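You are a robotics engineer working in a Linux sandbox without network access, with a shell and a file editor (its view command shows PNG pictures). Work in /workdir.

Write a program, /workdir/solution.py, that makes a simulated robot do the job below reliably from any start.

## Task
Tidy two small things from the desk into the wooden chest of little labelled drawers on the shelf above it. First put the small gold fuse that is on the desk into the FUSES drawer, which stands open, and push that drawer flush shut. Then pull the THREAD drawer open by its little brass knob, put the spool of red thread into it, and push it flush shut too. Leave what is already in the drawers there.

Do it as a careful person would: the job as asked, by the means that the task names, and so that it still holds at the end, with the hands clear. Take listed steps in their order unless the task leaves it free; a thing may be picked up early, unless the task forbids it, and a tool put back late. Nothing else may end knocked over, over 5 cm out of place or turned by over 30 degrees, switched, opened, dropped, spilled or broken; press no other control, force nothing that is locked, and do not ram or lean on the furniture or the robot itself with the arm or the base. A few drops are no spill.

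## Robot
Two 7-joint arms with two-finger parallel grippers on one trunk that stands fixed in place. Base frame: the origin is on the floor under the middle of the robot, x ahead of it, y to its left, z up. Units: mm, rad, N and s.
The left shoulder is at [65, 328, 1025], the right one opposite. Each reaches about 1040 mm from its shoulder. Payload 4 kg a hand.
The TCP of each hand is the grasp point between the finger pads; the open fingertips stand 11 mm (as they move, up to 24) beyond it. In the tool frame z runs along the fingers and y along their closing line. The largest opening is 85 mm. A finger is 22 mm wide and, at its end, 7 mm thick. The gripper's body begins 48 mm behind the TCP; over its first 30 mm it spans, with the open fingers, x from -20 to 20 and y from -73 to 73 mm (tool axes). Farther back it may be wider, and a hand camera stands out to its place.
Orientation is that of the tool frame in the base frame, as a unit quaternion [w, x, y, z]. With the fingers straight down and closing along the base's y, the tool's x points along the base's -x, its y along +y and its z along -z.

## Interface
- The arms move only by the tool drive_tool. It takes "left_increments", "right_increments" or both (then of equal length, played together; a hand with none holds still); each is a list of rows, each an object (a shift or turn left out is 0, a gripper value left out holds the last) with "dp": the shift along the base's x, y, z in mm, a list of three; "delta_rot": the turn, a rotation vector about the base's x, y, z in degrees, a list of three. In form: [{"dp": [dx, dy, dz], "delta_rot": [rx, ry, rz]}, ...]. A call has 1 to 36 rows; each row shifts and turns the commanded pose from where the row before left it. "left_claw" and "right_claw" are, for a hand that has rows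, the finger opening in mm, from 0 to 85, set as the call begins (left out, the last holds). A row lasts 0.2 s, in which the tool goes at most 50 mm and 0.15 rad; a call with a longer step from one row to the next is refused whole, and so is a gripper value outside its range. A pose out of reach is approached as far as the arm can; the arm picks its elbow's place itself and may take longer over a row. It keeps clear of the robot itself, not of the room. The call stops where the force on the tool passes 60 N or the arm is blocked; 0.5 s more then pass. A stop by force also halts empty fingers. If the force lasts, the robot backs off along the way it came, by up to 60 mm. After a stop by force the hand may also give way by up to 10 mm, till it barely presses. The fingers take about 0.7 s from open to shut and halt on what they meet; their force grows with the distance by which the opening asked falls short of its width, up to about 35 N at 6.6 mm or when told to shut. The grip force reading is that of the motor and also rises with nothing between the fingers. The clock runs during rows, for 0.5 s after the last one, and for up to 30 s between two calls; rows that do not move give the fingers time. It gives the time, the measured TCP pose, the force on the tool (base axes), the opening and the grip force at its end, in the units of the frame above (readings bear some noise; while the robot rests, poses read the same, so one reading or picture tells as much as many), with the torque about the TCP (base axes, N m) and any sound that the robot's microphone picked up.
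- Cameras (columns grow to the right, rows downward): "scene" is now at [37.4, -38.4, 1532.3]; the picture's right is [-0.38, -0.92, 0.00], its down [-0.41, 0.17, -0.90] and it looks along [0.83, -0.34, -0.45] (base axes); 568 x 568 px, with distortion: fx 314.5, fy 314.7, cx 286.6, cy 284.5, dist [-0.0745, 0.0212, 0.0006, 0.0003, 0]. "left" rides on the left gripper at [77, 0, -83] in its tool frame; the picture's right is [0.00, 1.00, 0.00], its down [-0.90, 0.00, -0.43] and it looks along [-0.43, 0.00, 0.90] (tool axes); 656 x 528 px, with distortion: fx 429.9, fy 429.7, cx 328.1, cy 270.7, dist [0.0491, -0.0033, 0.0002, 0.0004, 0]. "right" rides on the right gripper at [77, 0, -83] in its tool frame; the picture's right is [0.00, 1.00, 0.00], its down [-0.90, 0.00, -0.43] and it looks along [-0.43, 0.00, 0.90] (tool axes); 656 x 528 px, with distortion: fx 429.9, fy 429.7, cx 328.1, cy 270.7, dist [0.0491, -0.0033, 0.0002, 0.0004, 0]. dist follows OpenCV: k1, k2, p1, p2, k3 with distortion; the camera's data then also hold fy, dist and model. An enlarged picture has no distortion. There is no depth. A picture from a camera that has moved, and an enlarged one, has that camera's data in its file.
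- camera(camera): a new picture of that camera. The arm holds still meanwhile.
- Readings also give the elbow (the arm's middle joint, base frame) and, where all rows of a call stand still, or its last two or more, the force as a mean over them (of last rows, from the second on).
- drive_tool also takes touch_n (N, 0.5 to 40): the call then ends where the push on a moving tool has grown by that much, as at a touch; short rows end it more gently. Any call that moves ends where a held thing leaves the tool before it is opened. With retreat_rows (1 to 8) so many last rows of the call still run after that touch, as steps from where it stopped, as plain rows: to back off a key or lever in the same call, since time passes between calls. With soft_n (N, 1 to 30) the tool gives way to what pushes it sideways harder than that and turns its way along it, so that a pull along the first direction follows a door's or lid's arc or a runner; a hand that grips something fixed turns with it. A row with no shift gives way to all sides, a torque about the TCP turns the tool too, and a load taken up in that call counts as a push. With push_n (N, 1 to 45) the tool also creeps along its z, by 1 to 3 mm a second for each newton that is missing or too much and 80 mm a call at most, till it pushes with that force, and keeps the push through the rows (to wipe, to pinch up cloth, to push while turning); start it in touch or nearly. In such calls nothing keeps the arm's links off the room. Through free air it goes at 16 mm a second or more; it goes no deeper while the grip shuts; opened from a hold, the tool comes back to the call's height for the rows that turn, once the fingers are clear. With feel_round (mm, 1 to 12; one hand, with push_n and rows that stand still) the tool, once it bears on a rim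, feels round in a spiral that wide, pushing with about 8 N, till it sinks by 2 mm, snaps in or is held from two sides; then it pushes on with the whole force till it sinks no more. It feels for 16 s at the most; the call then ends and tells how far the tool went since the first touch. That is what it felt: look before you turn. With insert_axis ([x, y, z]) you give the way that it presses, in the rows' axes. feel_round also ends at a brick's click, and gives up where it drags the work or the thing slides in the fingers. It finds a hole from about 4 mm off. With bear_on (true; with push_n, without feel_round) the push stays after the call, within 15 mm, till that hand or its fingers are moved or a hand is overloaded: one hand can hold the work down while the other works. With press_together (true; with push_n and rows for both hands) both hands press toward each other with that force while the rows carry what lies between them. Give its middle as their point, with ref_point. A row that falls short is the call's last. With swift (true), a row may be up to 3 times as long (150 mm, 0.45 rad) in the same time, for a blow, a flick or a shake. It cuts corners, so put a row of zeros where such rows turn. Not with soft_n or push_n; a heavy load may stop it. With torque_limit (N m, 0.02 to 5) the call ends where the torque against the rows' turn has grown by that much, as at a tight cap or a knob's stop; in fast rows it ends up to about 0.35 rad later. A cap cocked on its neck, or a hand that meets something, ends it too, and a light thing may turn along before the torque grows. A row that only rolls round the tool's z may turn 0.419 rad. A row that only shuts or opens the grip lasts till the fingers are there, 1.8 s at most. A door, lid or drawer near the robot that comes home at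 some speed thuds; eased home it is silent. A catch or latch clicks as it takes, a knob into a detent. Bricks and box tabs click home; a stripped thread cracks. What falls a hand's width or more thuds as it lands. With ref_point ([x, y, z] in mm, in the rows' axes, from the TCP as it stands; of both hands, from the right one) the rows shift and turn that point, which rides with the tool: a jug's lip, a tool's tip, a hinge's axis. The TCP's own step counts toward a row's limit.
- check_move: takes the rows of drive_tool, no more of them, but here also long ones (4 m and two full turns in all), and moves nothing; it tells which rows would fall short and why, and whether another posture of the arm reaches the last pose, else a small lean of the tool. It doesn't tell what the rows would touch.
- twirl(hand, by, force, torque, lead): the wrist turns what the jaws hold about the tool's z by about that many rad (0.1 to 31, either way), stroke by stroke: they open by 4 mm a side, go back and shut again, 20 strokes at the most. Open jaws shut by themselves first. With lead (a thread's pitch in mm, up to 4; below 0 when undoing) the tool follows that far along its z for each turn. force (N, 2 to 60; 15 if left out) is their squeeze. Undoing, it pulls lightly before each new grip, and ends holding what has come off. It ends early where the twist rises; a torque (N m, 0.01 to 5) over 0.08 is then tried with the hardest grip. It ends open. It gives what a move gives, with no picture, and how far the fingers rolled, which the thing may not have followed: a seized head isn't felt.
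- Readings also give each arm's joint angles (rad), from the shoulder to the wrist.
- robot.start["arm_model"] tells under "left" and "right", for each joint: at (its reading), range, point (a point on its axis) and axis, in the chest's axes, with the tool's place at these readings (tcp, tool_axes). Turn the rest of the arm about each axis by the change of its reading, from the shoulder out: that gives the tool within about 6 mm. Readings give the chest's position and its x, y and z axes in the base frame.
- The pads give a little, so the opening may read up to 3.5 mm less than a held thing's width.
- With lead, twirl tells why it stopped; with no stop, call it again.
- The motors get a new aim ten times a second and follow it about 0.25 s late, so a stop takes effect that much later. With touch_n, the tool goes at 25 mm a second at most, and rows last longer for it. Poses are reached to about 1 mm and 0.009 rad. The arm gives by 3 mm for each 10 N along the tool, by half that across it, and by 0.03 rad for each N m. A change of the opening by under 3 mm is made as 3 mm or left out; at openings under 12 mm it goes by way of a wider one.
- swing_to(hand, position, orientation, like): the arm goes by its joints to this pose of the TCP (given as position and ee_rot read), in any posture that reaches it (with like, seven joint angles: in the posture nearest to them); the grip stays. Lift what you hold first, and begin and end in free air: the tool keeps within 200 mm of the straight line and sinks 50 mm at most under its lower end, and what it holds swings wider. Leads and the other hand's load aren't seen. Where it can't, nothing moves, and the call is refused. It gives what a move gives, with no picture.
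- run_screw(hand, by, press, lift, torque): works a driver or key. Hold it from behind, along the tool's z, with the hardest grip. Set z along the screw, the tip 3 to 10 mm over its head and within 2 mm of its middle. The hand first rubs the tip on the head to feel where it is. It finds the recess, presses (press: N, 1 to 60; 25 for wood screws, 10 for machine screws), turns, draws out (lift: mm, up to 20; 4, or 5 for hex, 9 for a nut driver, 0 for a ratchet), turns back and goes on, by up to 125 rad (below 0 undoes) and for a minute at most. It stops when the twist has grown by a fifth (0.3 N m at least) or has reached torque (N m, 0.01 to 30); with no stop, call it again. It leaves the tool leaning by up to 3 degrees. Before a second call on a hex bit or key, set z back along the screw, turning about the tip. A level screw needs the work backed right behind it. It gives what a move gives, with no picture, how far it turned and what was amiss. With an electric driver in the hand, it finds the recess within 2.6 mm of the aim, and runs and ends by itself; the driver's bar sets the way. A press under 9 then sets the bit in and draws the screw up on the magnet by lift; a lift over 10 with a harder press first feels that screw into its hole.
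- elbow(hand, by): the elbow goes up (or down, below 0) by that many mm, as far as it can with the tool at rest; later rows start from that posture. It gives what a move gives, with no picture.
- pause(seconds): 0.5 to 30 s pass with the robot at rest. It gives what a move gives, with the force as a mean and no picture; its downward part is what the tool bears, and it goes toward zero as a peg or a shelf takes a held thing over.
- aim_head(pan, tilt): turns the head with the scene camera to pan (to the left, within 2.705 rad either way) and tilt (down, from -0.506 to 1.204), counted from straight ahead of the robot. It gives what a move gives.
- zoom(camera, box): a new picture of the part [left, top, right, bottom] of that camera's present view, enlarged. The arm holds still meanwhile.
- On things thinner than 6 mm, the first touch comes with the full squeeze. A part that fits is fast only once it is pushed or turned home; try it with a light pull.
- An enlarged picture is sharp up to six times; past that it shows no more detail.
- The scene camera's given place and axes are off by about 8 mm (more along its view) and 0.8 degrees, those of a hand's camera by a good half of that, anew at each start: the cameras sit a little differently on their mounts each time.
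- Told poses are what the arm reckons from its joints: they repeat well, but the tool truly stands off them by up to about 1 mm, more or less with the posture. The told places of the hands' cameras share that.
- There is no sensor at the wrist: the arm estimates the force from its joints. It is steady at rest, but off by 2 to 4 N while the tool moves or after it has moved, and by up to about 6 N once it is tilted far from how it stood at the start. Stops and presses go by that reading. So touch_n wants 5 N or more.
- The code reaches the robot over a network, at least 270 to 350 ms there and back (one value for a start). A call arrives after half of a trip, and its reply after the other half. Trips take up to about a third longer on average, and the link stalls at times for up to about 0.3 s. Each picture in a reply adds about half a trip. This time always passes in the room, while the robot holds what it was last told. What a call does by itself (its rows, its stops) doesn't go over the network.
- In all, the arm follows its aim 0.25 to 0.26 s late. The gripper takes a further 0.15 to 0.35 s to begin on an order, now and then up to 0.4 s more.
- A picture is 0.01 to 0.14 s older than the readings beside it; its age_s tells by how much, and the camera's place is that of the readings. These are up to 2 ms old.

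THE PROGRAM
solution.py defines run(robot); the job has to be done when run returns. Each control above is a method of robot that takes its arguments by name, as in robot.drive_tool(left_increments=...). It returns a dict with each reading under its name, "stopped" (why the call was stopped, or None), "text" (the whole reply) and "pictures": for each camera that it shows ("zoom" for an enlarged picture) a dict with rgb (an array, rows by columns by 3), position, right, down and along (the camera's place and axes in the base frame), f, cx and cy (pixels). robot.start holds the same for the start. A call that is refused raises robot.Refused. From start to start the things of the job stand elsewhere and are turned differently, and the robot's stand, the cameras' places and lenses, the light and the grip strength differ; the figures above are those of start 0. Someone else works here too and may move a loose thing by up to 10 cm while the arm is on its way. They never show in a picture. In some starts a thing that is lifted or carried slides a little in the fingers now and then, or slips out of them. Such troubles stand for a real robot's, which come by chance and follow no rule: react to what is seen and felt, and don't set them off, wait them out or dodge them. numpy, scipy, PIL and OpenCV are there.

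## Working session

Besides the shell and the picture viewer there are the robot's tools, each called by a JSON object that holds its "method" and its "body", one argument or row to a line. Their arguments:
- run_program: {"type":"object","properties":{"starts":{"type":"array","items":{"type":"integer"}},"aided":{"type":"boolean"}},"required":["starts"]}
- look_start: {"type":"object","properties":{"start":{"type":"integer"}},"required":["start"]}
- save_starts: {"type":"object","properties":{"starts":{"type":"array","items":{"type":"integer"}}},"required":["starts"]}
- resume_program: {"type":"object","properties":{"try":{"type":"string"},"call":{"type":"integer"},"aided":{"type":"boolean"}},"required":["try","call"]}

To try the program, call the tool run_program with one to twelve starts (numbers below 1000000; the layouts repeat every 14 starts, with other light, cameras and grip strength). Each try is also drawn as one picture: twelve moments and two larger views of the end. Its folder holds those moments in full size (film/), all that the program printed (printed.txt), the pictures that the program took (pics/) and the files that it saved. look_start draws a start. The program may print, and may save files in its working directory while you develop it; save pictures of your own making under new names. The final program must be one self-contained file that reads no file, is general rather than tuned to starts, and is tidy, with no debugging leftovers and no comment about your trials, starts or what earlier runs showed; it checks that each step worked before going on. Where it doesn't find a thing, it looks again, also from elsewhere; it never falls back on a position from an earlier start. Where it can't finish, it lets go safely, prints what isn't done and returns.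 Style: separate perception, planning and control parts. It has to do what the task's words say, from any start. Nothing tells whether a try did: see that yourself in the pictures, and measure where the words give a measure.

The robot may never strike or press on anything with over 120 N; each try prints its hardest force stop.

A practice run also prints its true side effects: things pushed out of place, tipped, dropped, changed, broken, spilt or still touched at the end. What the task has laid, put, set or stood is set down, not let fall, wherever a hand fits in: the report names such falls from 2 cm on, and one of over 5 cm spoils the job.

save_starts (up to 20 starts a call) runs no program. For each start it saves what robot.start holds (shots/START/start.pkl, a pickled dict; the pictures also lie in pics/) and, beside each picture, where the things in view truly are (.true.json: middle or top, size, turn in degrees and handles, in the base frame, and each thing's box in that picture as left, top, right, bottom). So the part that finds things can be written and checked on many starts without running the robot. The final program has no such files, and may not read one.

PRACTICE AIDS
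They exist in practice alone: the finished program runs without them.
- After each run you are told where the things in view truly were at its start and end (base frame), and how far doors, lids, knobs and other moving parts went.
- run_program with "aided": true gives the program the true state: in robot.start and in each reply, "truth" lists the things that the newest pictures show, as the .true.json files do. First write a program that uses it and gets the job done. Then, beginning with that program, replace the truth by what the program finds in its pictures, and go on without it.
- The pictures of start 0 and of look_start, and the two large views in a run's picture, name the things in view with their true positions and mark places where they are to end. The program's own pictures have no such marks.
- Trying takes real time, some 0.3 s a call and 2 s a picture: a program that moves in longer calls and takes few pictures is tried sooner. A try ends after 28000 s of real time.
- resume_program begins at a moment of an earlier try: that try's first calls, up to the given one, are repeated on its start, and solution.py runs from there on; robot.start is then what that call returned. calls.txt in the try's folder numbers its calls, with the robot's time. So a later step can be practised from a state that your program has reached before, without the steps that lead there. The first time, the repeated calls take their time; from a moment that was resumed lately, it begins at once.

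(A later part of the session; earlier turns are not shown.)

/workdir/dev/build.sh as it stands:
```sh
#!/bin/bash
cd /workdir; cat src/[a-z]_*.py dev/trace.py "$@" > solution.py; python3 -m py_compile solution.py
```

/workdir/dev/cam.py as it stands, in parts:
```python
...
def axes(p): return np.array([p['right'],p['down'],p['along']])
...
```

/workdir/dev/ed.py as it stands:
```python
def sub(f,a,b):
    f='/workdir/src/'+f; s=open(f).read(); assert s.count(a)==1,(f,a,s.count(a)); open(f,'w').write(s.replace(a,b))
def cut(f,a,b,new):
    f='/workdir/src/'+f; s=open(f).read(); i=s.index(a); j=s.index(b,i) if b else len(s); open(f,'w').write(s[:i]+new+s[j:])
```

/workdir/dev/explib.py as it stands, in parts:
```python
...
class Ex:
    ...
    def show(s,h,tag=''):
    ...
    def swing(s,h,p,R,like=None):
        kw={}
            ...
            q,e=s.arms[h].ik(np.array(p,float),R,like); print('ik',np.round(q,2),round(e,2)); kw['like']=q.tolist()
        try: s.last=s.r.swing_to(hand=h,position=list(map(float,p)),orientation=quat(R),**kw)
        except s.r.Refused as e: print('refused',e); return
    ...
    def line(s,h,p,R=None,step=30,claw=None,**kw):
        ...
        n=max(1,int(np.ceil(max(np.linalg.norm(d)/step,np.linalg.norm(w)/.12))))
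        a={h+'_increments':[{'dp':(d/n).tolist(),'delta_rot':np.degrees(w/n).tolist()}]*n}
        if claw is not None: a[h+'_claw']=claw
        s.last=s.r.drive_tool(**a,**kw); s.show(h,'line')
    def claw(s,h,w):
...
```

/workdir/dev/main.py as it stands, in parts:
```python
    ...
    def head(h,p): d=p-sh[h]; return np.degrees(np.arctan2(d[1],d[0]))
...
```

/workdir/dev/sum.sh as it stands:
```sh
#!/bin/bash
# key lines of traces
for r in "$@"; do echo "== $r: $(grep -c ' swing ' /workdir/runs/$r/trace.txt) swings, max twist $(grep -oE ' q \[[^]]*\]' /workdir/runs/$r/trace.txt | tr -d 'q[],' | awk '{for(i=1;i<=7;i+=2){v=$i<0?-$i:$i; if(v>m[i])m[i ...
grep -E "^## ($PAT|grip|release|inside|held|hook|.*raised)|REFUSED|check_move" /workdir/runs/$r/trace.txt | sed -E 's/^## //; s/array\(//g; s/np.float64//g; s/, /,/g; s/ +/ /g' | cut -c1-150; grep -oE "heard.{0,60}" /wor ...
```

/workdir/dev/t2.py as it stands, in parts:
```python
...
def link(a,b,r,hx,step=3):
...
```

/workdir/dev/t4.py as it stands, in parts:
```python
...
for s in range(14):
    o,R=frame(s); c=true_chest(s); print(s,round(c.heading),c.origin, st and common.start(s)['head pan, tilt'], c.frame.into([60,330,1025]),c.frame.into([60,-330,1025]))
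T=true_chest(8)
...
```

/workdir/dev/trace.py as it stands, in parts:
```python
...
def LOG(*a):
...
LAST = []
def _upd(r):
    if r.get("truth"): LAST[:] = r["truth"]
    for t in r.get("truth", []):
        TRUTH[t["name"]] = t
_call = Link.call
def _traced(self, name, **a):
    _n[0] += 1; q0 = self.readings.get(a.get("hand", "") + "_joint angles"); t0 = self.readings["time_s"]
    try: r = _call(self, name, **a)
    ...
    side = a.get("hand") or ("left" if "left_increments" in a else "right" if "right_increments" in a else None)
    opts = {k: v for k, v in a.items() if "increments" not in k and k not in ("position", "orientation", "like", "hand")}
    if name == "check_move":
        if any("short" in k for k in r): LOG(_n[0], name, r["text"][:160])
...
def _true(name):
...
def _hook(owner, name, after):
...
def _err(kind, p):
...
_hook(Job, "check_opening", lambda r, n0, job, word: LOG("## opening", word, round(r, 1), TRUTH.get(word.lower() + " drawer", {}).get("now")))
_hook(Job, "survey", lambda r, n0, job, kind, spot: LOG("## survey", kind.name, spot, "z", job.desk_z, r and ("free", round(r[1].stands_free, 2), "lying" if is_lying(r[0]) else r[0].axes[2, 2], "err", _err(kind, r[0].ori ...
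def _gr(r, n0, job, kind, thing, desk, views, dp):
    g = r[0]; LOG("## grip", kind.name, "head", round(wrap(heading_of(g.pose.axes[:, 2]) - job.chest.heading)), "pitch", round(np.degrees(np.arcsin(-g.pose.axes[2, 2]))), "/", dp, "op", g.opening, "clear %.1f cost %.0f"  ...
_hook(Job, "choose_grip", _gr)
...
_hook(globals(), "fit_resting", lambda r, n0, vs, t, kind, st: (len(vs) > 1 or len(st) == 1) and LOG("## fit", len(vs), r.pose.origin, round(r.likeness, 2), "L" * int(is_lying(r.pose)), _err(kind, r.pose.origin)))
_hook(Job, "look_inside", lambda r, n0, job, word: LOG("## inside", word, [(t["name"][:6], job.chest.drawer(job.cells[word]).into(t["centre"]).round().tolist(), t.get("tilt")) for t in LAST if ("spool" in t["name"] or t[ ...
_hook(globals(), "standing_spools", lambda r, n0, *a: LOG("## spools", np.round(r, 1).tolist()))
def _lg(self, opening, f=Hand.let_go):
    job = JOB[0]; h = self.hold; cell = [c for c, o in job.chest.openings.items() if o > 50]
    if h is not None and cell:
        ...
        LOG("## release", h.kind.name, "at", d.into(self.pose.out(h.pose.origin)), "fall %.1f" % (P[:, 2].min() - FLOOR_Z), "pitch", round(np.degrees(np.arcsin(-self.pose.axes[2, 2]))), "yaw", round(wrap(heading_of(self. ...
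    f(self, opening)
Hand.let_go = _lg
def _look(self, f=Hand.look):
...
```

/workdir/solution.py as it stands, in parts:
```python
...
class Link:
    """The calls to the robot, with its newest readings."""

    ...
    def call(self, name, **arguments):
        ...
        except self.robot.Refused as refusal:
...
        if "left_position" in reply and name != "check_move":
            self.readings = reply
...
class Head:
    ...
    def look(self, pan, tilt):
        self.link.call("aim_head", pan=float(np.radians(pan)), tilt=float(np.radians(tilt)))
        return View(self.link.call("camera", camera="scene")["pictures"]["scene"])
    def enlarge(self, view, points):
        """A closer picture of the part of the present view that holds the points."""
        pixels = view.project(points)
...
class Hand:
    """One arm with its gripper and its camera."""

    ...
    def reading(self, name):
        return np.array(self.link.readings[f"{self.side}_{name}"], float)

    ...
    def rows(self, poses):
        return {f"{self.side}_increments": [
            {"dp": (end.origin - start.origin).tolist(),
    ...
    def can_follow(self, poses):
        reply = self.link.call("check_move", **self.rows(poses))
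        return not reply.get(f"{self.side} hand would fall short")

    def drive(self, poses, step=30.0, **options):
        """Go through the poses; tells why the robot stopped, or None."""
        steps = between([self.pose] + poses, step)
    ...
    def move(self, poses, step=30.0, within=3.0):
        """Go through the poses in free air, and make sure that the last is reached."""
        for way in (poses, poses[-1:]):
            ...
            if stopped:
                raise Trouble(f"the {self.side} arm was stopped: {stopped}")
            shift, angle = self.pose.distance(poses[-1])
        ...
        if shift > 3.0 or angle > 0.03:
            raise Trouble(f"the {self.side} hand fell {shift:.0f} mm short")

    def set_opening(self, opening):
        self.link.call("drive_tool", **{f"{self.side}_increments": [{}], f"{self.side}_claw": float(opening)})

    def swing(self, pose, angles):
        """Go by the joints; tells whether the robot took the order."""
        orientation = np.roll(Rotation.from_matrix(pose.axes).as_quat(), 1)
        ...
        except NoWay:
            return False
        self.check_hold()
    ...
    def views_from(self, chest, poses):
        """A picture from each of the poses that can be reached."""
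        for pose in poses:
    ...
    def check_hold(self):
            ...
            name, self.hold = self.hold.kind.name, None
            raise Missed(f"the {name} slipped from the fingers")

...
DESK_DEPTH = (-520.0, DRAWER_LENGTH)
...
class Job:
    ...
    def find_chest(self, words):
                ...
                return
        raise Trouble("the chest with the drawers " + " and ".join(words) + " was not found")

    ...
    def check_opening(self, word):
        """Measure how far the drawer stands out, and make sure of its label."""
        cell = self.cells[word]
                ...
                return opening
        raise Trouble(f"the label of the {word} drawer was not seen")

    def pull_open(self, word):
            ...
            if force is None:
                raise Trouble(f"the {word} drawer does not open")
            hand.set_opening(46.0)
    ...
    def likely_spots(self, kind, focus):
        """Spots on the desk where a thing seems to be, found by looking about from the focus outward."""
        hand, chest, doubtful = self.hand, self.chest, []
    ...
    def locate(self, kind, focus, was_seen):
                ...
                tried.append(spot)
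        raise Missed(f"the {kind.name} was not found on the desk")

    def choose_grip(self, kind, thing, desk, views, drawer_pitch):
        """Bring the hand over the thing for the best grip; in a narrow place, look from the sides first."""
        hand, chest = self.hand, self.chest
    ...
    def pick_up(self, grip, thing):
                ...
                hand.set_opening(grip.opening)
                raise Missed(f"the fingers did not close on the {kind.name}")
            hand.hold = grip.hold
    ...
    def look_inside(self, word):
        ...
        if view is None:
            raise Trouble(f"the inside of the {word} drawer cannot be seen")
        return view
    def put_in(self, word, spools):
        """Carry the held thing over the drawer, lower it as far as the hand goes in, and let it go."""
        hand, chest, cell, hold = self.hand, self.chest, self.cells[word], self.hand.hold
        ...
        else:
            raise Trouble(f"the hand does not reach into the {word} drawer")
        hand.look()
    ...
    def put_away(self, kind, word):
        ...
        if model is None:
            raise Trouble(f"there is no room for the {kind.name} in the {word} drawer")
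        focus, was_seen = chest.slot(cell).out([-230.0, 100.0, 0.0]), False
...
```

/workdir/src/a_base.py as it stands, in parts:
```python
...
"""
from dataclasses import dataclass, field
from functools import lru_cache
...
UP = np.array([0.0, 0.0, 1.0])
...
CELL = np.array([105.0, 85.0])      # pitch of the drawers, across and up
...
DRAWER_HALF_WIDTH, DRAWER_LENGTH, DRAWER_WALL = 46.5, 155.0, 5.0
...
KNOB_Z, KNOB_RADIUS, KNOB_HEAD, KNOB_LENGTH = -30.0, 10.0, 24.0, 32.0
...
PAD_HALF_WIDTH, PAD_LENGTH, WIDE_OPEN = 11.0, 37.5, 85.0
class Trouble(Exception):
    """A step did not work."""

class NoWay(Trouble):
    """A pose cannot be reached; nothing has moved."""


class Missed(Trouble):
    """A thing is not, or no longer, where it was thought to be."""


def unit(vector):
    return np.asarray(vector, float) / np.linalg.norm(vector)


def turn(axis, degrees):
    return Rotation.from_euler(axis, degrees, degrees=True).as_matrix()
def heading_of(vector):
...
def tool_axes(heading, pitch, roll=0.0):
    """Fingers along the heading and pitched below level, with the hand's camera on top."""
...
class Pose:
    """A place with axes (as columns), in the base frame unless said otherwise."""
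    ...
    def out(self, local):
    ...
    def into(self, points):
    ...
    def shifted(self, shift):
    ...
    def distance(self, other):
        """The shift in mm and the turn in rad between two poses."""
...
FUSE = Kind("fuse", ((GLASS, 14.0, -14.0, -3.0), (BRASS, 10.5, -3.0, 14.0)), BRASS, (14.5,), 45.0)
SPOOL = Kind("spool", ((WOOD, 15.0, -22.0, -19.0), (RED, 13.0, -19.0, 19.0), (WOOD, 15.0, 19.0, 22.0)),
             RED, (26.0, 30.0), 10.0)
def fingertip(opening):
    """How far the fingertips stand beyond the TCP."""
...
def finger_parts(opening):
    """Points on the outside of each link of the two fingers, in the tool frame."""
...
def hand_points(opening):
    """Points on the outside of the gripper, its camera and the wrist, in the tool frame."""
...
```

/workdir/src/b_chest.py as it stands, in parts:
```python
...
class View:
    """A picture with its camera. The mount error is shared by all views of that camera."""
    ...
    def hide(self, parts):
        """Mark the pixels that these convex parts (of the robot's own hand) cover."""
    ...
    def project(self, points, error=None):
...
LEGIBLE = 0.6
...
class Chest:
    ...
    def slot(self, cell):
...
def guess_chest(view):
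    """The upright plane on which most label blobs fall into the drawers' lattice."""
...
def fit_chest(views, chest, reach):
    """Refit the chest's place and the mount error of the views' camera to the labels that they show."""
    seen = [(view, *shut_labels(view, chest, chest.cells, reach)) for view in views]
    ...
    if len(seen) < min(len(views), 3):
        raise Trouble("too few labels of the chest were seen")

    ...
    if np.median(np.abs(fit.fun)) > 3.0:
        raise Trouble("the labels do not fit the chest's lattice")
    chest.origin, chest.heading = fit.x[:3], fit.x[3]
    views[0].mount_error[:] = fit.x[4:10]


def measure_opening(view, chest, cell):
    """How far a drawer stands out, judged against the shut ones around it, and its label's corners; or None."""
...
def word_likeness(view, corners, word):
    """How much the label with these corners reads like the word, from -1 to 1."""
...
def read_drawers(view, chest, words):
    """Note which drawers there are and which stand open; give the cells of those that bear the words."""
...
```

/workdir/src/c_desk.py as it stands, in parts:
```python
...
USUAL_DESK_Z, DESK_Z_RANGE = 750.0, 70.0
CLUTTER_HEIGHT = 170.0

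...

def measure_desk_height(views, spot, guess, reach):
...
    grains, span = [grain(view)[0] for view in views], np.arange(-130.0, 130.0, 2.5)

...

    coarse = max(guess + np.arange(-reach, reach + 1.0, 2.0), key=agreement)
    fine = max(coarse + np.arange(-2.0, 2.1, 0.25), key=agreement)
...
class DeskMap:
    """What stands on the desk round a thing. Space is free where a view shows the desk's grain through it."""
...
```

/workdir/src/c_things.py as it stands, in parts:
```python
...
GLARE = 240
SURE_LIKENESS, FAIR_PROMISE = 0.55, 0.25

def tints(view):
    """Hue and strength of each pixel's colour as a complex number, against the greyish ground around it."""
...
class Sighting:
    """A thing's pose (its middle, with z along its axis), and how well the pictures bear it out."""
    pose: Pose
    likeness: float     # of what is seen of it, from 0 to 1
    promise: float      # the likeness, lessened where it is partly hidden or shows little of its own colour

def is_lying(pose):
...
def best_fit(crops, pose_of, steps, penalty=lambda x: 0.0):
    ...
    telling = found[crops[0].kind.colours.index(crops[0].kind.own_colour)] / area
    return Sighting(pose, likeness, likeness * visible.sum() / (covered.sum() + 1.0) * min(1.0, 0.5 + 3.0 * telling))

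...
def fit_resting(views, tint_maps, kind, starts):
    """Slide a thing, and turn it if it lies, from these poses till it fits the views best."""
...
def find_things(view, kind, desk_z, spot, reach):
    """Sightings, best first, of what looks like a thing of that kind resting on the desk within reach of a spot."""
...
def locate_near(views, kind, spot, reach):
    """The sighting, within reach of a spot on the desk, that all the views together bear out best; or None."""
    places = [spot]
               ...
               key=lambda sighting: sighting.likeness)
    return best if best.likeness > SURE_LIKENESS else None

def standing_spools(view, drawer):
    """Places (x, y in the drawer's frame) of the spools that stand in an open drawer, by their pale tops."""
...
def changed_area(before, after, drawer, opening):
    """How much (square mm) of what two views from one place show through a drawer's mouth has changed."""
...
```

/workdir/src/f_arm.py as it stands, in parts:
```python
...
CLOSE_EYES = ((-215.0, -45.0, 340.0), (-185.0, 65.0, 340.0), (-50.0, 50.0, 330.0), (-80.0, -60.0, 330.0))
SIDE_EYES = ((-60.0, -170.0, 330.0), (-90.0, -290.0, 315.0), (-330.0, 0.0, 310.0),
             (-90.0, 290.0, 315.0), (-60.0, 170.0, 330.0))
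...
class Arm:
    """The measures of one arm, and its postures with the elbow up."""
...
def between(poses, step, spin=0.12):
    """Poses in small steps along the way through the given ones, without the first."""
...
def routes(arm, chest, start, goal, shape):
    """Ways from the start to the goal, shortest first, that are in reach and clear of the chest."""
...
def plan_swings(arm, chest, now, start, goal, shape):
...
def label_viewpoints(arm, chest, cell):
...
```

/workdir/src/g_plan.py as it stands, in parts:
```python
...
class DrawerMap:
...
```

```bash
cd /workdir && cat > src/m_control.py <<'E'
# ======================================================================================
# Control
# ======================================================================================

PARK_PLACE, PARK_PITCH = np.array([390.0, 390.0, 1090.0]), 50.0
PARK_POSTURE = [0.0, -0.4, 0.0, 2.2, 0.0, 0.7, 0.0]
MAX_ROWS = 36
EMPTY_OPENING = 12.0


class Link:
    """The calls to the robot, with its newest readings."""

    def __init__(self, robot):
        self.robot, self.start, self.readings = robot, robot.start, robot.start

    def call(self, name, **arguments):
        try:
            reply = getattr(self.robot, name)(**arguments)
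        except self.robot.Refused as refusal:
            raise NoWay(f"{name} was refused: {refusal}") from None
        if "left_position" in reply and name != "check_move":
            self.readings = reply
        return reply


class Head:
    def __init__(self, link):
        self.link = link

    def look(self, pan, tilt):
        self.link.call("aim_head", pan=float(np.radians(pan)), tilt=float(np.radians(tilt)))
        return View(self.link.call("camera", camera="scene")["pictures"]["scene"])

    def enlarge(self, view, points):
        """A closer picture of the part of the present view that holds the points."""
        pixels = view.project(points)
        half = min(np.ptp(pixels, axis=0).max(), view.size.min() - 2) / 2
        middle = np.clip((pixels.min(0) + pixels.max(0)) / 2, half, view.size - 1 - half)
        box = [int(value) for value in np.r_[middle - half, middle + half]]
        return View(self.link.call("zoom", camera="scene", box=box)["pictures"]["zoom"])


class Hand:
    """One arm with its gripper and its camera."""

    def __init__(self, link, side):
        self.link, self.side, self.arm = link, side, Arm(link.start, side)
        self.mount_error = np.zeros(6)
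        self.hold = None
        self.park_pose = Pose(PARK_PLACE * [1, 1 if side == "left" else -1, 1], tool_axes(0.0, PARK_PITCH))

    def reading(self, name):
        return np.array(self.link.readings[f"{self.side}_{name}"], float)

    @property
    def pose(self):
        return Pose(self.reading("position"), Rotation.from_quat(np.roll(self.reading("ee_rot"), -1)).as_matrix())

    @property
    def opening(self):
        return float(self.reading("opening"))

    @property
    def shape(self):
        points = hand_points(round(self.opening))
        return points if self.hold is None else np.vstack([points, self.hold.points()])

    def look(self):
        view = View(self.link.call("camera", camera=self.side)["pictures"][self.side], self.mount_error)
        view.hide([self.pose.out(part) for part in finger_parts(round(self.opening))])
        return view

    # ---- the fingers

    def set_opening(self, opening):
        self.hold = None
        self.link.call("drive_tool", **{f"{self.side}_increments": [{}], f"{self.side}_claw": float(opening)})

    def close_on(self, hold):
        """Shut the fingers; tells whether they met something as wide as the thing."""
        self.set_opening(0.0)
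        if hold.width - 8.0 < self.opening < 2 * hold.kind.radius + 3.0:
            self.hold = replace(hold, width=max(hold.width, self.opening))
        return self.hold is not None

    def order(self, name, **arguments):
        """Have the arm move, and make sure that what it held is still there; tells why it stopped, or None."""
        stopped = self.link.call(name, **arguments)["stopped"]
        if self.hold is not None:
            if stopped:
                self.link.call("pause", seconds=0.5)
            if self.opening < EMPTY_OPENING:
                kind, self.hold = self.hold.kind, None
                raise Slipped(f"the {kind.name} slipped from the fingers", self.pose.origin)
        return stopped

    # ---- straight moves

    def rows(self, poses):
        return {f"{self.side}_increments": [
            {"dp": (end.origin - start.origin).tolist(),
             "delta_rot": Rotation.from_matrix(end.axes @ start.axes.T).as_rotvec(degrees=True).tolist()}
            for start, end in zip([self.pose] + poses, poses)]}

    def can_follow(self, poses):
        return not self.link.call("check_move", **self.rows(poses)).get(f"{self.side} hand would fall short")

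    def drive(self, poses, step=30.0, **options):
        """Go through the poses; tells why the robot stopped, or None."""
        steps = between([self.pose] + poses, step)
        for first in range(0, len(steps), MAX_ROWS):
            stopped = self.order("drive_tool", **self.rows(steps[first:first + MAX_ROWS]), **options)
            if stopped:
                return stopped
        return None

    def move(self, poses, step=30.0, within=3.0):
        """Go through the poses in free air, and make sure that the last is reached."""
        for way in (poses, poses[-1:]):
            stopped = self.drive(way, step)
            if stopped:
                raise Trouble(f"the {self.side} arm was stopped: {stopped}")
            shift, angle = self.pose.distance(poses[-1])
            if (shift < within and angle < 0.03) or shift > 25.0:
                break
        if shift > 4.0 or angle > 0.04:
            raise Trouble(f"the {self.side} hand fell {shift:.0f} mm short")

    def rise_to(self, pose):
        """Go straight up to the height of the pose."""
        self.move([Pose(np.r_[self.pose.origin[:2], pose.origin[2]], pose.axes)], step=12.0)

    # ---- longer ways

    def swing(self, pose, angles):
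        """Go by the joints; tells whether the robot took the order."""
        orientation = np.roll(Rotation.from_matrix(pose.axes).as_quat(), 1)
        try:
            stopped = self.order("swing_to", hand=self.side, position=pose.origin.tolist(),
                                 orientation=orientation.tolist(), like=list(map(float, angles)))
        except NoWay:
            return False
        if stopped:
            raise Trouble(f"the {self.side} arm was stopped: {stopped}")
        return True

    def go_direct(self, chest, goal):
        """Go by the joints into the easiest posture, or else in a straight line; tells whether either was possible."""
        swings = plan_swings(self.arm, chest, self.reading("joint angles"), self.pose, goal, self.shape)
        if swings is None or not all(self.swing(pose, angles) for pose, angles in swings):
            if not self.can_follow([goal]):
                return False
            self.move([goal])
        return True

    def travel(self, chest, goal):
        """Go to the goal round the chest and its shelf; tells whether there was a way."""
        for rank in (0, 1, 5, 20):
            way = next(islice(routes(self.arm, chest, self.pose, goal, self.shape), rank, None), None)
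            if way is None:
                return False
            if all(self.go_direct(chest, pose) for pose in way):
                return True
        return False

    def views_from(self, chest, poses):
        """A picture from each of the poses that can be reached."""
        return (self.look() for pose in poses if self.travel(chest, pose))


E
cat > src/p_job.py <<'E'
# ======================================================================================
# The job
# ======================================================================================

FLUSH, WORKING_OPENING = 1.0, 110.0
HOVER, TOUCH = 55.0, 7.0
ATTEMPTS = 10


@dataclass
class Site:
    """A thing on the desk, with the map round it and the views that this was made from."""
    kind: Kind
    thing: Pose
    desk: DeskMap
    views: list


class Job:
    def __init__(self, robot):
        self.link = Link(robot)
        self.head = Head(self.link)
        self.hands = [Hand(self.link, side) for side in ("left", "right")]
        self.hand = None        # the hand at work
        self.chest = None
        self.cells = {}         # of the drawers, by their words
        self.desk_z = None
        self.last_grip = None
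        self.blocked = []       # poses of grips that the hand could not get down to

    # ---- the chest

    def find_chest(self, words):
        """Take the arms out of the view, look round with the head for the chest, and read its labels."""
        for hand in self.hands:
            hand.swing(hand.park_pose, PARK_POSTURE)
        pan, tilt = np.degrees(self.link.start["head pan, tilt"])
        for turned, tilted in [(0, 10), (0, tilt), (35, 10), (-35, 10), (75, 10), (-75, 10), (0, -10)]:
            rough = guess_chest(self.head.look(np.clip(pan + turned, -150, 150), tilted))
            if rough is None:
                continue
            labels = np.array([rough.slot(cell).origin for cell in rough.cells])
            view = self.head.look(heading_of(labels.mean(0)), tilted)
            around = [label + rough.frame.axes @ [0.0, *(CELL * side)] for label in labels for side in (-1.5, 1.5)]
            view = self.head.enlarge(view, np.array(around))
            chest = guess_chest(view)
            if chest is not None and all(fit_chest([view], chest, reach) for reach in (15.0, 6.0)):
                cells = read_drawers(view, chest, words)
                if len(cells) == len(words):
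                    self.chest, self.cells = chest, cells
                    return
        raise Trouble("the chest with the drawers " + " and ".join(words) + " was not found")

    def put_hand_to_work(self, cell):
        """Choose the hand nearer to a drawer, and measure the chest and the camera's mount with it."""
        chest = self.chest
        hand = min(self.hands, key=lambda hand: np.linalg.norm(hand.arm.shoulder - chest.slot(cell).origin))
        if hand is self.hand:
            return
        self.park()
        self.hand = hand
        views = list(hand.views_from(chest, label_viewpoints(hand.arm, chest, cell)))
        any(fit_chest([view], chest, 32.0) for view in views)
        if len(views) < 3 or not all(fit_chest(views, chest, reach) for reach in (15.0, 5.0)):
            raise Trouble(f"the {hand.side} hand's camera did not make out the chest")

    def park(self):
        if self.hand is not None:
            self.hand.travel(self.chest, self.hand.park_pose)

    def check_opening(self, word):
        """Measure how far the drawer stands out, and make sure of its label."""
        cell = self.cells[word]
        for view in self.hand.views_from(self.chest, drawer_viewpoints(self.hand.arm, self.chest, cell)):
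            opening, corners = measure_opening(view, self.chest, cell) or (None, None)
            if opening is not None and word_likeness(view, corners, word) > LEGIBLE:
                self.chest.openings[cell] = opening if opening >= FLUSH else 0.0
                return self.chest.openings[cell]
        raise Trouble(f"the label of the {word} drawer was not seen")

    def go_before_knob(self, word, pose, finger_opening):
        self.hand.set_opening(finger_opening)
        if not self.hand.travel(self.chest, pose):
            raise Trouble(f"the knob of the {word} drawer is out of reach")

    def leave_knob(self):
        self.hand.move([self.hand.pose.shifted(-45.0 * self.chest.frame.axes[:, 0])])
        self.hand.set_opening(WIDE_OPEN)

    def pull_open(self, word):
        """Pull a drawer out by its knob, unless it stands open."""
        chest, cell = self.chest, self.cells[word]
        self.put_hand_to_work(cell)
        hand, opening = self.hand, self.check_opening(word)
        for force in (20.0, 30.0, 40.0):
            if opening > WORKING_OPENING - 8.0:
                return
            self.go_before_knob(word, knob_grip(chest, cell, opening + 55.0), 46.0)
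            if not hand.drive([knob_grip(chest, cell, opening)], step=5.0, touch_n=12.0):
                hand.set_opening(0.0)
                if abs(hand.opening - 2 * KNOB_RADIUS) < 6.0:
                    start, outward = hand.pose, -chest.frame.axes[:, 0]
                    hand.drive([start.shifted((WORKING_OPENING - opening) * outward)], step=5.0, touch_n=force)
                    chest.openings[cell] = opening + (hand.pose.origin - start.origin) @ outward
                hand.set_opening(46.0)
            self.leave_knob()
            opening = self.check_opening(word)
        if opening < WORKING_OPENING - 20.0:
            raise Trouble(f"the {word} drawer does not open")

    def push_shut(self, word):
        """Ease a drawer home with the fingertips on its knob, till it is seen to be flush."""
        hand, chest, cell = self.hand, self.chest, self.cells[word]
        for force in (12.0, 25.0, 40.0):
            opening = chest.openings[cell]
            self.go_before_knob(word, knob_touch(chest, cell, opening + 25.0), 0.0)
            hand.move([knob_touch(chest, cell, opening + 8.0)], within=1.0)
            if not hand.drive([knob_touch(chest, cell, min(opening, 7.0))], step=5.0, touch_n=force):
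                hand.drive([knob_touch(chest, cell, -4.0 - 0.35 * force)], step=0.5, touch_n=force)
            fingertips = hand.pose.out([0.0, 0.0, fingertip(0.0)])
            chest.openings[cell] = max(0.0, -chest.slot(cell).into(fingertips)[0] - KNOB_LENGTH)
            self.leave_knob()
            if self.check_opening(word) < FLUSH:
                return
        raise Trouble(f"the {word} drawer stands {chest.openings[cell]:.0f} mm out")

    # ---- the desk

    def likely_spots(self, kind, focus):
        """Spots on the desk where a thing seems to be, found by looking about from the focus outward."""
        hand, chest, sightings = self.hand, self.chest, []
        for count, view in enumerate(hand.views_from(chest, search_viewpoints(hand.arm, chest, focus))):
            sightings += [sighting for sighting in find_things(view, kind, focus[2], focus, 800.0)
                          if -DESK_DEPTH < chest.frame.into(sighting.pose.origin)[0] < DRAWER_LENGTH]
            sightings.sort(key=lambda sighting: sighting.promise)
            while sightings and sightings[-1].promise > (GOOD_PROMISE if count < 2 else FAIR_PROMISE):
                yield np.r_[sightings.pop().pose.origin[:2], focus[2]]

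    def survey(self, kind, spot):
        """Look closely at a spot on the desk; gives the site of the thing there, or None."""
        hand, chest = self.hand, self.chest
        for _ in range(2):
            views = list(hand.views_from(chest, survey_viewpoints(hand.arm, chest, spot, CLOSE_EYES)))
            desk_z = measure_desk_height(views, spot, DESK_Z_RANGE if self.desk_z is None else 6.0)
            thing = desk_z and locate_near(views, kind, np.r_[spot[:2], desk_z], 160.0)
            if thing is None:
                return None
            aimed_at, spot = spot, np.r_[thing.origin[:2], desk_z]
            if np.linalg.norm((spot - aimed_at)[:2]) < 50.0:
                break
        desk = DeskMap(views, Pose(spot, chest.frame.axes), thing.out(kind.points()))
        if desk.stands_free < 0.4:
            return None
        self.desk_z = desk_z
        return Site(kind, thing, desk, views)

    def locate(self, kind, focus, last_seen_there):
        """Find a thing on the desk, beginning at the focus; gives its site, or None."""
        focus, tried = np.r_[focus[:2], self.desk_z or USUAL_DESK_Z], []
        for spot in chain([focus] if last_seen_there else [], self.likely_spots(kind, focus)):
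            if sum(np.linalg.norm(spot - other) < 45.0 for other in tried) < 2:
                site = self.survey(kind, spot)
                if site is not None:
                    return site
                tried.append(spot)
        return None

    def choose_grip(self, site, drawer_pitch):
        """Bring the hand over the thing for the best grip; in a narrow place, look from the sides first."""
        hand, chest, frame = self.hand, self.chest, site.desk.frame

        def grips():
            return plan_grips(hand.arm, chest, site.desk, site.kind, site.thing, drawer_pitch, self.blocked)

        best = next(grips(), None)
        if best is not None and (best.clearance < 10.0 or not best.for_drawer):
            site.views += hand.views_from(chest, survey_viewpoints(hand.arm, chest, frame.origin, SIDE_EYES))
            site.desk = DeskMap(site.views, frame, site.thing.out(site.kind.points()))
        for grip in islice(grips(), 15):
            if hand.travel(chest, grip.high) and hand.can_follow([grip.pose]):
                return grip
        raise Trouble(f"the {site.kind.name} is out of reach")

    def lower_onto(self, grip, pose):
        if self.hand.drive([pose], step=5.0, touch_n=TOUCH):
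            self.blocked.append(grip.pose)
            raise Missed(f"the hand met something on its way down to the {grip.hold.kind.name}", pose.origin)

    def pick_up(self, site, grip):
        """Go down on the thing from above, looking at it once more on the way; take it and lift it."""
        hand, kind = self.hand, site.kind
        try:
            hand.set_opening(grip.opening)
            self.lower_onto(grip, grip.pose.shifted(HOVER * UP))
            view = hand.look()
            seen = fit_resting([view], [tints(view)], kind, [site.thing])
            shift = seen.pose.origin - site.thing.origin
            if seen.likeness < 0.4 or np.linalg.norm(shift) > 5.0:
                raise Missed(f"the {kind.name} is no longer where it was", site.thing.origin)
            self.last_grip = replace(grip, pose=grip.pose.shifted(shift))
            hand.move([self.last_grip.pose.shifted(HOVER * UP)], within=1.0)
            self.lower_onto(grip, self.last_grip.pose)
            if not hand.close_on(grip.hold):
                hand.set_opening(grip.opening)
                raise Missed(f"the fingers did not close on the {kind.name}", site.thing.origin)
            hand.rise_to(grip.high)
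        except Missed:
            hand.rise_to(grip.high)
            raise

    def set_down(self, options):
        """Stand the held thing on the desk by the first of the pairs of poses (high, low) that is in reach."""
        hand, hold = self.hand, self.hand.hold
        for high, low in options:
            if hand.travel(self.chest, high) and hand.can_follow([low]):
                try:
                    hand.move([low.shifted(25.0 * UP)], step=15.0)
                    hand.drive([low.shifted(-2.0 * UP)], step=1.5, touch_n=TOUCH)
                    hand.set_opening(2 * hold.kind.radius + 8.0)
                finally:
                    hand.rise_to(high)
                return low.out(hold.pose.origin)
        raise Trouble(f"no place was found to set the {hold.kind.name} down")

    # ---- the inside of a drawer

    def put_in(self, word, spools):
        """Carry the held thing over the drawer, lower it as far as the hand goes in, and let it go."""
        hand, chest, hold = self.hand, self.chest, self.hand.hold
        for placing in islice(plan_placings(hand.arm, chest, self.cells[word], spools, lambda pitch: hold), 0, 200, 20):
            if hand.travel(chest, placing.front) and hand.can_follow([placing.over, placing.low]):
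                try:
                    hand.move([placing.over], step=15.0, within=1.0)
                    hand.drive([placing.low.shifted(-8.0 * UP)], step=1.5, touch_n=TOUCH)
                    hand.set_opening(hold.release_opening)
                finally:
                    hand.rise_to(placing.over)
                    hand.move([placing.front], step=15.0)
                return
        raise Trouble(f"the hand does not reach into the {word} drawer")

    def look_inside(self, word):
        """A view down into an open drawer, always from the same place."""
        hand, chest = self.hand, self.chest
        hand.set_opening(WIDE_OPEN)
        for view in hand.views_from(chest, inside_viewpoints(hand.arm, chest, self.cells[word])):
            return view
        raise Trouble(f"the inside of the {word} drawer cannot be seen")

    def put_away(self, kind, word):
        """Fetch a thing from the desk, again if it gets away, till it is in the open drawer."""
        self.pull_open(word)
        hand, chest, cell = self.hand, self.chest, self.cells[word]
        drawer, before = chest.drawer(cell), self.look_inside(word)
        spools = standing_spools(before, drawer)
        model = next(plan_placings(hand.arm, chest, cell, spools,
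                                   lambda pitch: standing_hold(kind, pitch, kind.grip_heights[0])), None)
        if model is None:
            raise Trouble(f"there is no room for the {kind.name} in the {word} drawer")
        focus, seen, let_go_inside = chest.slot(cell).out([-DESK_DEPTH / 2, 100.0, 0.0]), False, False
        for _ in range(ATTEMPTS):
            hand.set_opening(WIDE_OPEN)
            site = self.locate(kind, focus, seen)
            if site is None:
                if let_go_inside:
                    return
                raise Trouble(f"the {kind.name} was not found on the desk")
            try:
                seen, let_go_inside = True, False
                grip = self.choose_grip(site, model.pitch)
                self.pick_up(site, grip)
                if not grip.for_drawer:
                    focus = self.set_down(plan_moves_aside(hand.arm, chest, site.desk, grip, model.pitch))
                    continue
                self.put_in(word, spools)
                focus, let_go_inside = drawer.origin, True
            except Missed as missed:
                print(f"Trying again: {missed}.")
                focus = missed.place
                if np.linalg.norm(focus - drawer.origin) > 250.0:
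                    continue
            if changed_area(before, self.look_inside(word), drawer, chest.openings[cell]) > THING_AREA:
                return
        raise Trouble(f"the {kind.name} got away too often")

    def withdraw(self):
        """Stand what is still held where it was taken, and take the hand away."""
        if self.hand is not None and self.hand.hold is not None:
            self.set_down([(self.last_grip.high, self.last_grip.pose)])
        self.park()


def run(robot):
    job = Job(robot)
    steps = [("find the chest of drawers", job.find_chest, [["FUSES", "THREAD"]]),
             ("put the fuse into the FUSES drawer", job.put_away, [FUSE, "FUSES"]),
             ("push the FUSES drawer shut", job.push_shut, ["FUSES"]),
             ("pull the THREAD drawer open and put the spool into it", job.put_away, [SPOOL, "THREAD"]),
             ("push the THREAD drawer shut", job.push_shut, ["THREAD"])]
    for done, (_, step, arguments) in enumerate(steps):
        try:
            step(*arguments)
        except Trouble as trouble:
            print(f"Stopped: {trouble}. Not done: " + "; ".join(name for name, _, _ in steps[done:]) + ".")
            break
    else:
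        print("The fuse and the spool are in their drawers, and both drawers are shut.")
    try:
        job.withdraw()
    except Trouble as trouble:
        print(f"The hand could not be put away: {trouble}.")
E
cd dev && python3 - <<'E'
from ed import *
f='a_base.py'
cut(f,'class NoWay','def unit(','''class NoWay(Trouble):
    """The robot refused a call; nothing has moved."""


class Missed(Trouble):
    """A thing was not caught, or got away, near a place."""

    def __init__(self, message, place):
        super().__init__(message)
        self.place = place


''')
sub(f,'import dataclass, field','import dataclass, field, replace')
sub('m_control.py','raise Slipped(','raise Missed(')
f='b_chest.py'
sub(f,'''    """Refit the chest's place and the mount error of the views' camera to the labels that they show."""''','''    """Refit the chest's place and the mount error of the views' camera to the labels; tells whether they fit."""''')
sub(f,'''        raise Trouble("too few labels of the chest were seen")''','        return False')
sub(f,'''        raise Trouble("the labels do not fit the chest's lattice")''','        return False')
sub(f,'''    views[0].mount_error[:] = fit.x[4:10]
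''','''    views[0].mount_error[:] = fit.x[4:10]
    return True
''')
f='c_desk.py'
sub(f,'''def measure_desk_height(views, spot, guess, reach):
    """The height at which the views agree on the desk's grain around a spot, or None."""
''','''def measure_desk_height(views, spot, reach):
    """The height, within reach of a spot's, at which the views agree on the desk's grain around it; or None."""
    if len(views) < 3:
        return None
''')
sub(f,'max(guess + np','max(spot[2] + np')
sub(f,'CLUTTER_HEIGHT = 170.0','DESK_DEPTH = 500.0      # the most that the desk reaches out before the chest\nCLUTTER_HEIGHT = 170.0')
f='c_things.py'
sub(f,'SURE_LIKENESS, FAIR_PROMISE = 0.55, 0.25','SURE_LIKENESS, GOOD_PROMISE, FAIR_PROMISE = 0.55, 0.55, 0.2\nTHING_AREA = 200.0')
sub(f,'''    """The sighting, within reach of a spot on the desk, that all the views together bear out best; or None."""''','''    """The pose of a thing within reach of a spot on the desk, if all the views together bear it out; or None."""''')
sub(f,'return best if best.likeness','return best.pose if best.likeness')
sub(f,'''    return Sighting(pose, likeness, likeness * visible.sum() / (covered.sum() + 1.0) * min(1.0, 0.5 + 3.0 * telling))''','''    promise = likeness * visible.sum() / (covered.sum() + 1.0) * min(1.0, 0.5 + 3.0 * telling)
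    return Sighting(pose, likeness, promise * (0.7 if is_lying(pose) else 1.0))''')
sub(f,'where it is partly hidden or shows little of its own colour','where it lies, is partly hidden or shows little of its own colour')
s=open('trace.py').read()
s=s.replace('''r and ("free", round(r[1].stands_free, 2), "lying" if is_lying(r[0]) else r[0].axes[2, 2], "err", _err(kind, r[0].origin))''','''r and ("free", round(float(r.desk.stands_free), 2), "lying" if is_lying(r.thing) else float(r.thing.axes[2, 2]), "err", _err(kind, r.thing.origin))''')
s=s.replace('''def _gr(r, n0, job, kind, thing, desk, views, dp):
    g = r[0];''','''def _gr(r, n0, job, site, dp):
    g = r; kind = site.kind;''')
s=s.replace('f=Hand.let_go','f=Hand.set_opening').replace('Hand.let_go = _lg','Hand.set_opening = _lg').replace('job = JOB[0]; h = self.hold; cell = [c for c, o in job.chest.openings.items() if o > 50]','job = JOB[0]; h = self.hold; cell = [c for c, o in job.chest.openings.items() if o > 50 and self.pose.origin[2] > 1200]')
s=s.replace('''    f(self, opening)
''','''    if h is not None and not cell: LOG("## release on desk", self.pose.out(h.points())[:, 2].min() - job.desk_z)
    f(self, opening)
''')
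s=s.replace('''def _upd(r):
    if r.get("truth"): LAST[:] = r["truth"]
    for t in r.get("truth", []):
''','''def _upd(r):
    if r.get("truth"): LAST[:] = r["truth"]
    for t in r.get("truth", []):
        if t["name"] == "thread spool":
            if "centre" not in t: continue
            if t["centre"][2] > 1200 and t["centre"][2] < 1263: continue
''')
s=s.replace('''_hook(globals(), "standing_spools"''','''_hook(globals(), "changed_area", lambda r, n0, *a: LOG("## inside changed", r))
_hook(globals(), "standing_spools"''')
s=s.replace('''if ("spool" in t["name"] or t["name"] == "plug fuse") and t["centre"][2] > 1200][-3:]''','''if t["name"] in ("thread spool", "plug fuse") and "centre" in t and t["centre"][2] > 1200 and abs(job.chest.drawer(job.cells[word]).into(t["centre"])[1]) < 50]''')
open('trace.py','w').write(s)
E
cat > falsecheck.py <<'E'
_sv = Job.locate
def _loc(self, kind, focus, seen):
    site = _sv(self, kind, focus, seen)
    if kind is FUSE and not seen:
        f = self.chest.slot(self.cells["FUSES"]); own = _true("plug fuse")
        for name, xy in (("brooch", (-349, -284)), ("cup", (-329, 426)), ("aids", (-333, 120)), ("glasses", (-349, -100)), ("pillbox", (-228, -420)), ("battery", (-349, -520))):
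            spot = np.r_[f.out([*xy, 0])[:2], self.desk_z]
            views = list(self.hand.views_from(self.chest, survey_viewpoints(self.hand.arm, self.chest, spot, CLOSE_EYES)))
            LOG("## FALSE", name, len(views))
            if len(views) > 2:
                for K in (FUSE, SPOOL): locate_near(views, K, spot, 70.0)
    return site
Job.locate = _loc
E
cd ..; dev/build.sh dev/falsecheck.py
```

```text
(no output)
```

{"method": "run_program", "body": {
  "starts": [19,25],
  "aided": true
}}

```text
start 19: the program ran to its end; ended at 520 s after 205 calls; force stops 0; side effects: none; picture: runs/013_start19/film.png
truly, at the start (base frame, mm): plug fuse middle [692.0, -412.0, 774.0], turned -87.0 degrees; fuses drawer middle [805.0, -530.0, 1261.0], slid to 110.0 (shut 0.0, open 115.0); thread spool middle [618.0, -332.0, 782.0], turned 88.0 degrees; reading glasses middle [481.0, -410.0, 769.0], turned -135.0 degrees; brooch middle [382.0, -509.0, 766.0], turned -135.0 degrees
truly, at the end (base frame, mm): fuses drawer middle [882.0, -608.0, 1261.0], slid to -0.0 (shut 0.0, open 115.0); thread drawer middle [808.0, -682.0, 1261.0], slid to -0.0 (shut 0.0, open 115.0); reading glasses middle [481.0, -410.0, 769.0], turned -135.0 degrees; brooch middle [382.0, -509.0, 766.0], turned -135.0 degrees; ultrasonic cleaner clean key middle [553.0, -590.0, 793.0], slid to -0.0 (shut 0.0, open 4.0); Monday evening lid middle [409.0, -653.0, 784.0], turned to -0.0 degrees (shut 0.0, open 125.0); Tuesday evening lid middle [391.0, -671.0, 784.0], turned to -0.0 degrees (shut 0.0, open 125.0); ultrasonic cleaner lid middle [649.0, -621.0, 862.0], turned to -0.0 degrees (shut 0.0, open 105.0); Wednesday evening lid middle [373.0,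 -689.0, 784.0], turned to -0.0 degrees (shut 0.0, open 125.0); right hearing aid middle [648.0, -265.0, 765.0], turned -135.0 degrees; Thursday evening lid middle [354.0, -708.0, 784.0], turned to -0.0 degrees (shut 0.0, open 125.0)
truly, parts that move: fuses drawer slides from 0 (shut) to 115 (open) mm: 110 at the start, -0 to 110 on the way, -0 at the end; ultrasonic cleaner clean key slides from 0 (shut) to 4 (open) mm: -0 at the start, -0 to -0 on the way, -0 at the end; Monday evening lid turns from 0 (shut) to 125 (open) degrees: -0 at the start, -0 to -0 on the way, -0 at the end; ultrasonic cleaner lid turns from 0 (shut) to 105 (open) degrees: -0 at the start, -0 to -0 on the way, -0 at the end; Tuesday evening lid turns from 0 (shut) to 125 (open) degrees: -0 at the start, -0 to -0 on the way, -0 at the end; Wednesday evening lid turns from 0 (shut) to 125 (open) degrees: -0 at the start, -0 to -0 on the way, -0 at the end; Thursday evening lid turns from 0 (shut) to 125 (open) degrees: -0 at the start, -0 to -0 on the way, -0 at the end; thread drawer slides from 0 (shut) to 115 (open) mm: 0 at the start, 0 to 108.2 on the way, -0 at the end
The fuse and the spool are in their drawers, and both drawers are shut.

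start 25: the program ran to its end; ended at 603 s after 205 calls; force stops 0; side effects: none; picture: runs/013_start25/film.png
truly, at the start (base frame, mm): plug fuse middle [686.0, 132.0, 774.0], turned 57.0 degrees; fuses drawer middle [894.0, -156.0, 1261.0], slid to 110.0 (shut 0.0, open 115.0); thread drawer middle [1004.0, -261.0, 1261.0], slid to 0.0 (shut 0.0, open 115.0); thread spool middle [672.0, -106.0, 782.0], turned -4.0 degrees; reading glasses middle [580.0, -300.0, 769.0], turned -90.0 degrees; pill cup middle [600.0, 270.0, 780.0], turned -90.0 degrees; plant mister trigger middle [743.0, 464.0, 964.0], turned to -0.0 degrees (shut 0.0, open 24.0); brooch middle [580.0, -440.0, 766.0], turned -90.0 degrees; plant mister middle [712.0, 476.0, 908.0], turned 70.0 degrees
truly, at the end (base frame, mm): plug fuse middle [987.0, -168.0, 1253.0], turned 29.0 degrees; fuses drawer middle [1004.0, -156.0, 1261.0], slid to -0.0 (shut 0.0, open 115.0); thread drawer middle [1004.0, -261.0, 1261.0], slid to -0.0 (shut 0.0, open 115.0); thread spool middle [980.0, -275.0, 1261.0], turned -46.0 degrees; brooch middle [580.0, -440.0, 766.0], turned -90.0 degrees; plant mister trigger middle [743.0, 464.0, 964.0], turned to -0.0 degrees (shut 0.0, open 24.0); plant mister middle [712.0, 476.0, 908.0], turned 70.0 degrees; reading glasses middle [580.0, -300.0, 769.0], turned -90.0 degrees; pill cup middle [600.0, 270.0, 780.0], turned -90.0 degrees
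truly, parts that move: fuses drawer slides from 0 (shut) to 115 (open) mm: 110 at the start, -0 to 110 on the way, -0 at the end; thread drawer slides from 0 (shut) to 115 (open) mm: 0 at the start, 0 to 109.3 on the way, -0 at the end; plant mister trigger turns from 0 (shut) to 24 (open) degrees: -0 at the start, -0 to -0 on the way, -0 at the end; magnets drawer slides from 0 (shut) to 115 (open) mm: 0 at the start, 0 to 0 on the way, 0 at the end; chalk drawer slides from 0 (shut) to 115 (open) mm: 0 at the start, 0 to 0 on the way, 0 at the end; rings drawer slides from 0 (shut) to 115 (open) mm: 0 at the start, 0 to 0 on the way, 0 at the end; spares drawer slides from 0 (shut) to 115 (open) mm: 0 at the start, 0 to 0 on the way, 0 at the end; beads drawer slides from 0 (shut) to 115 (open) mm: 0 at the start, 0 to 0 on the way, 0 at the end
The fuse and the spool are in their drawers, and both drawers are shut.
```

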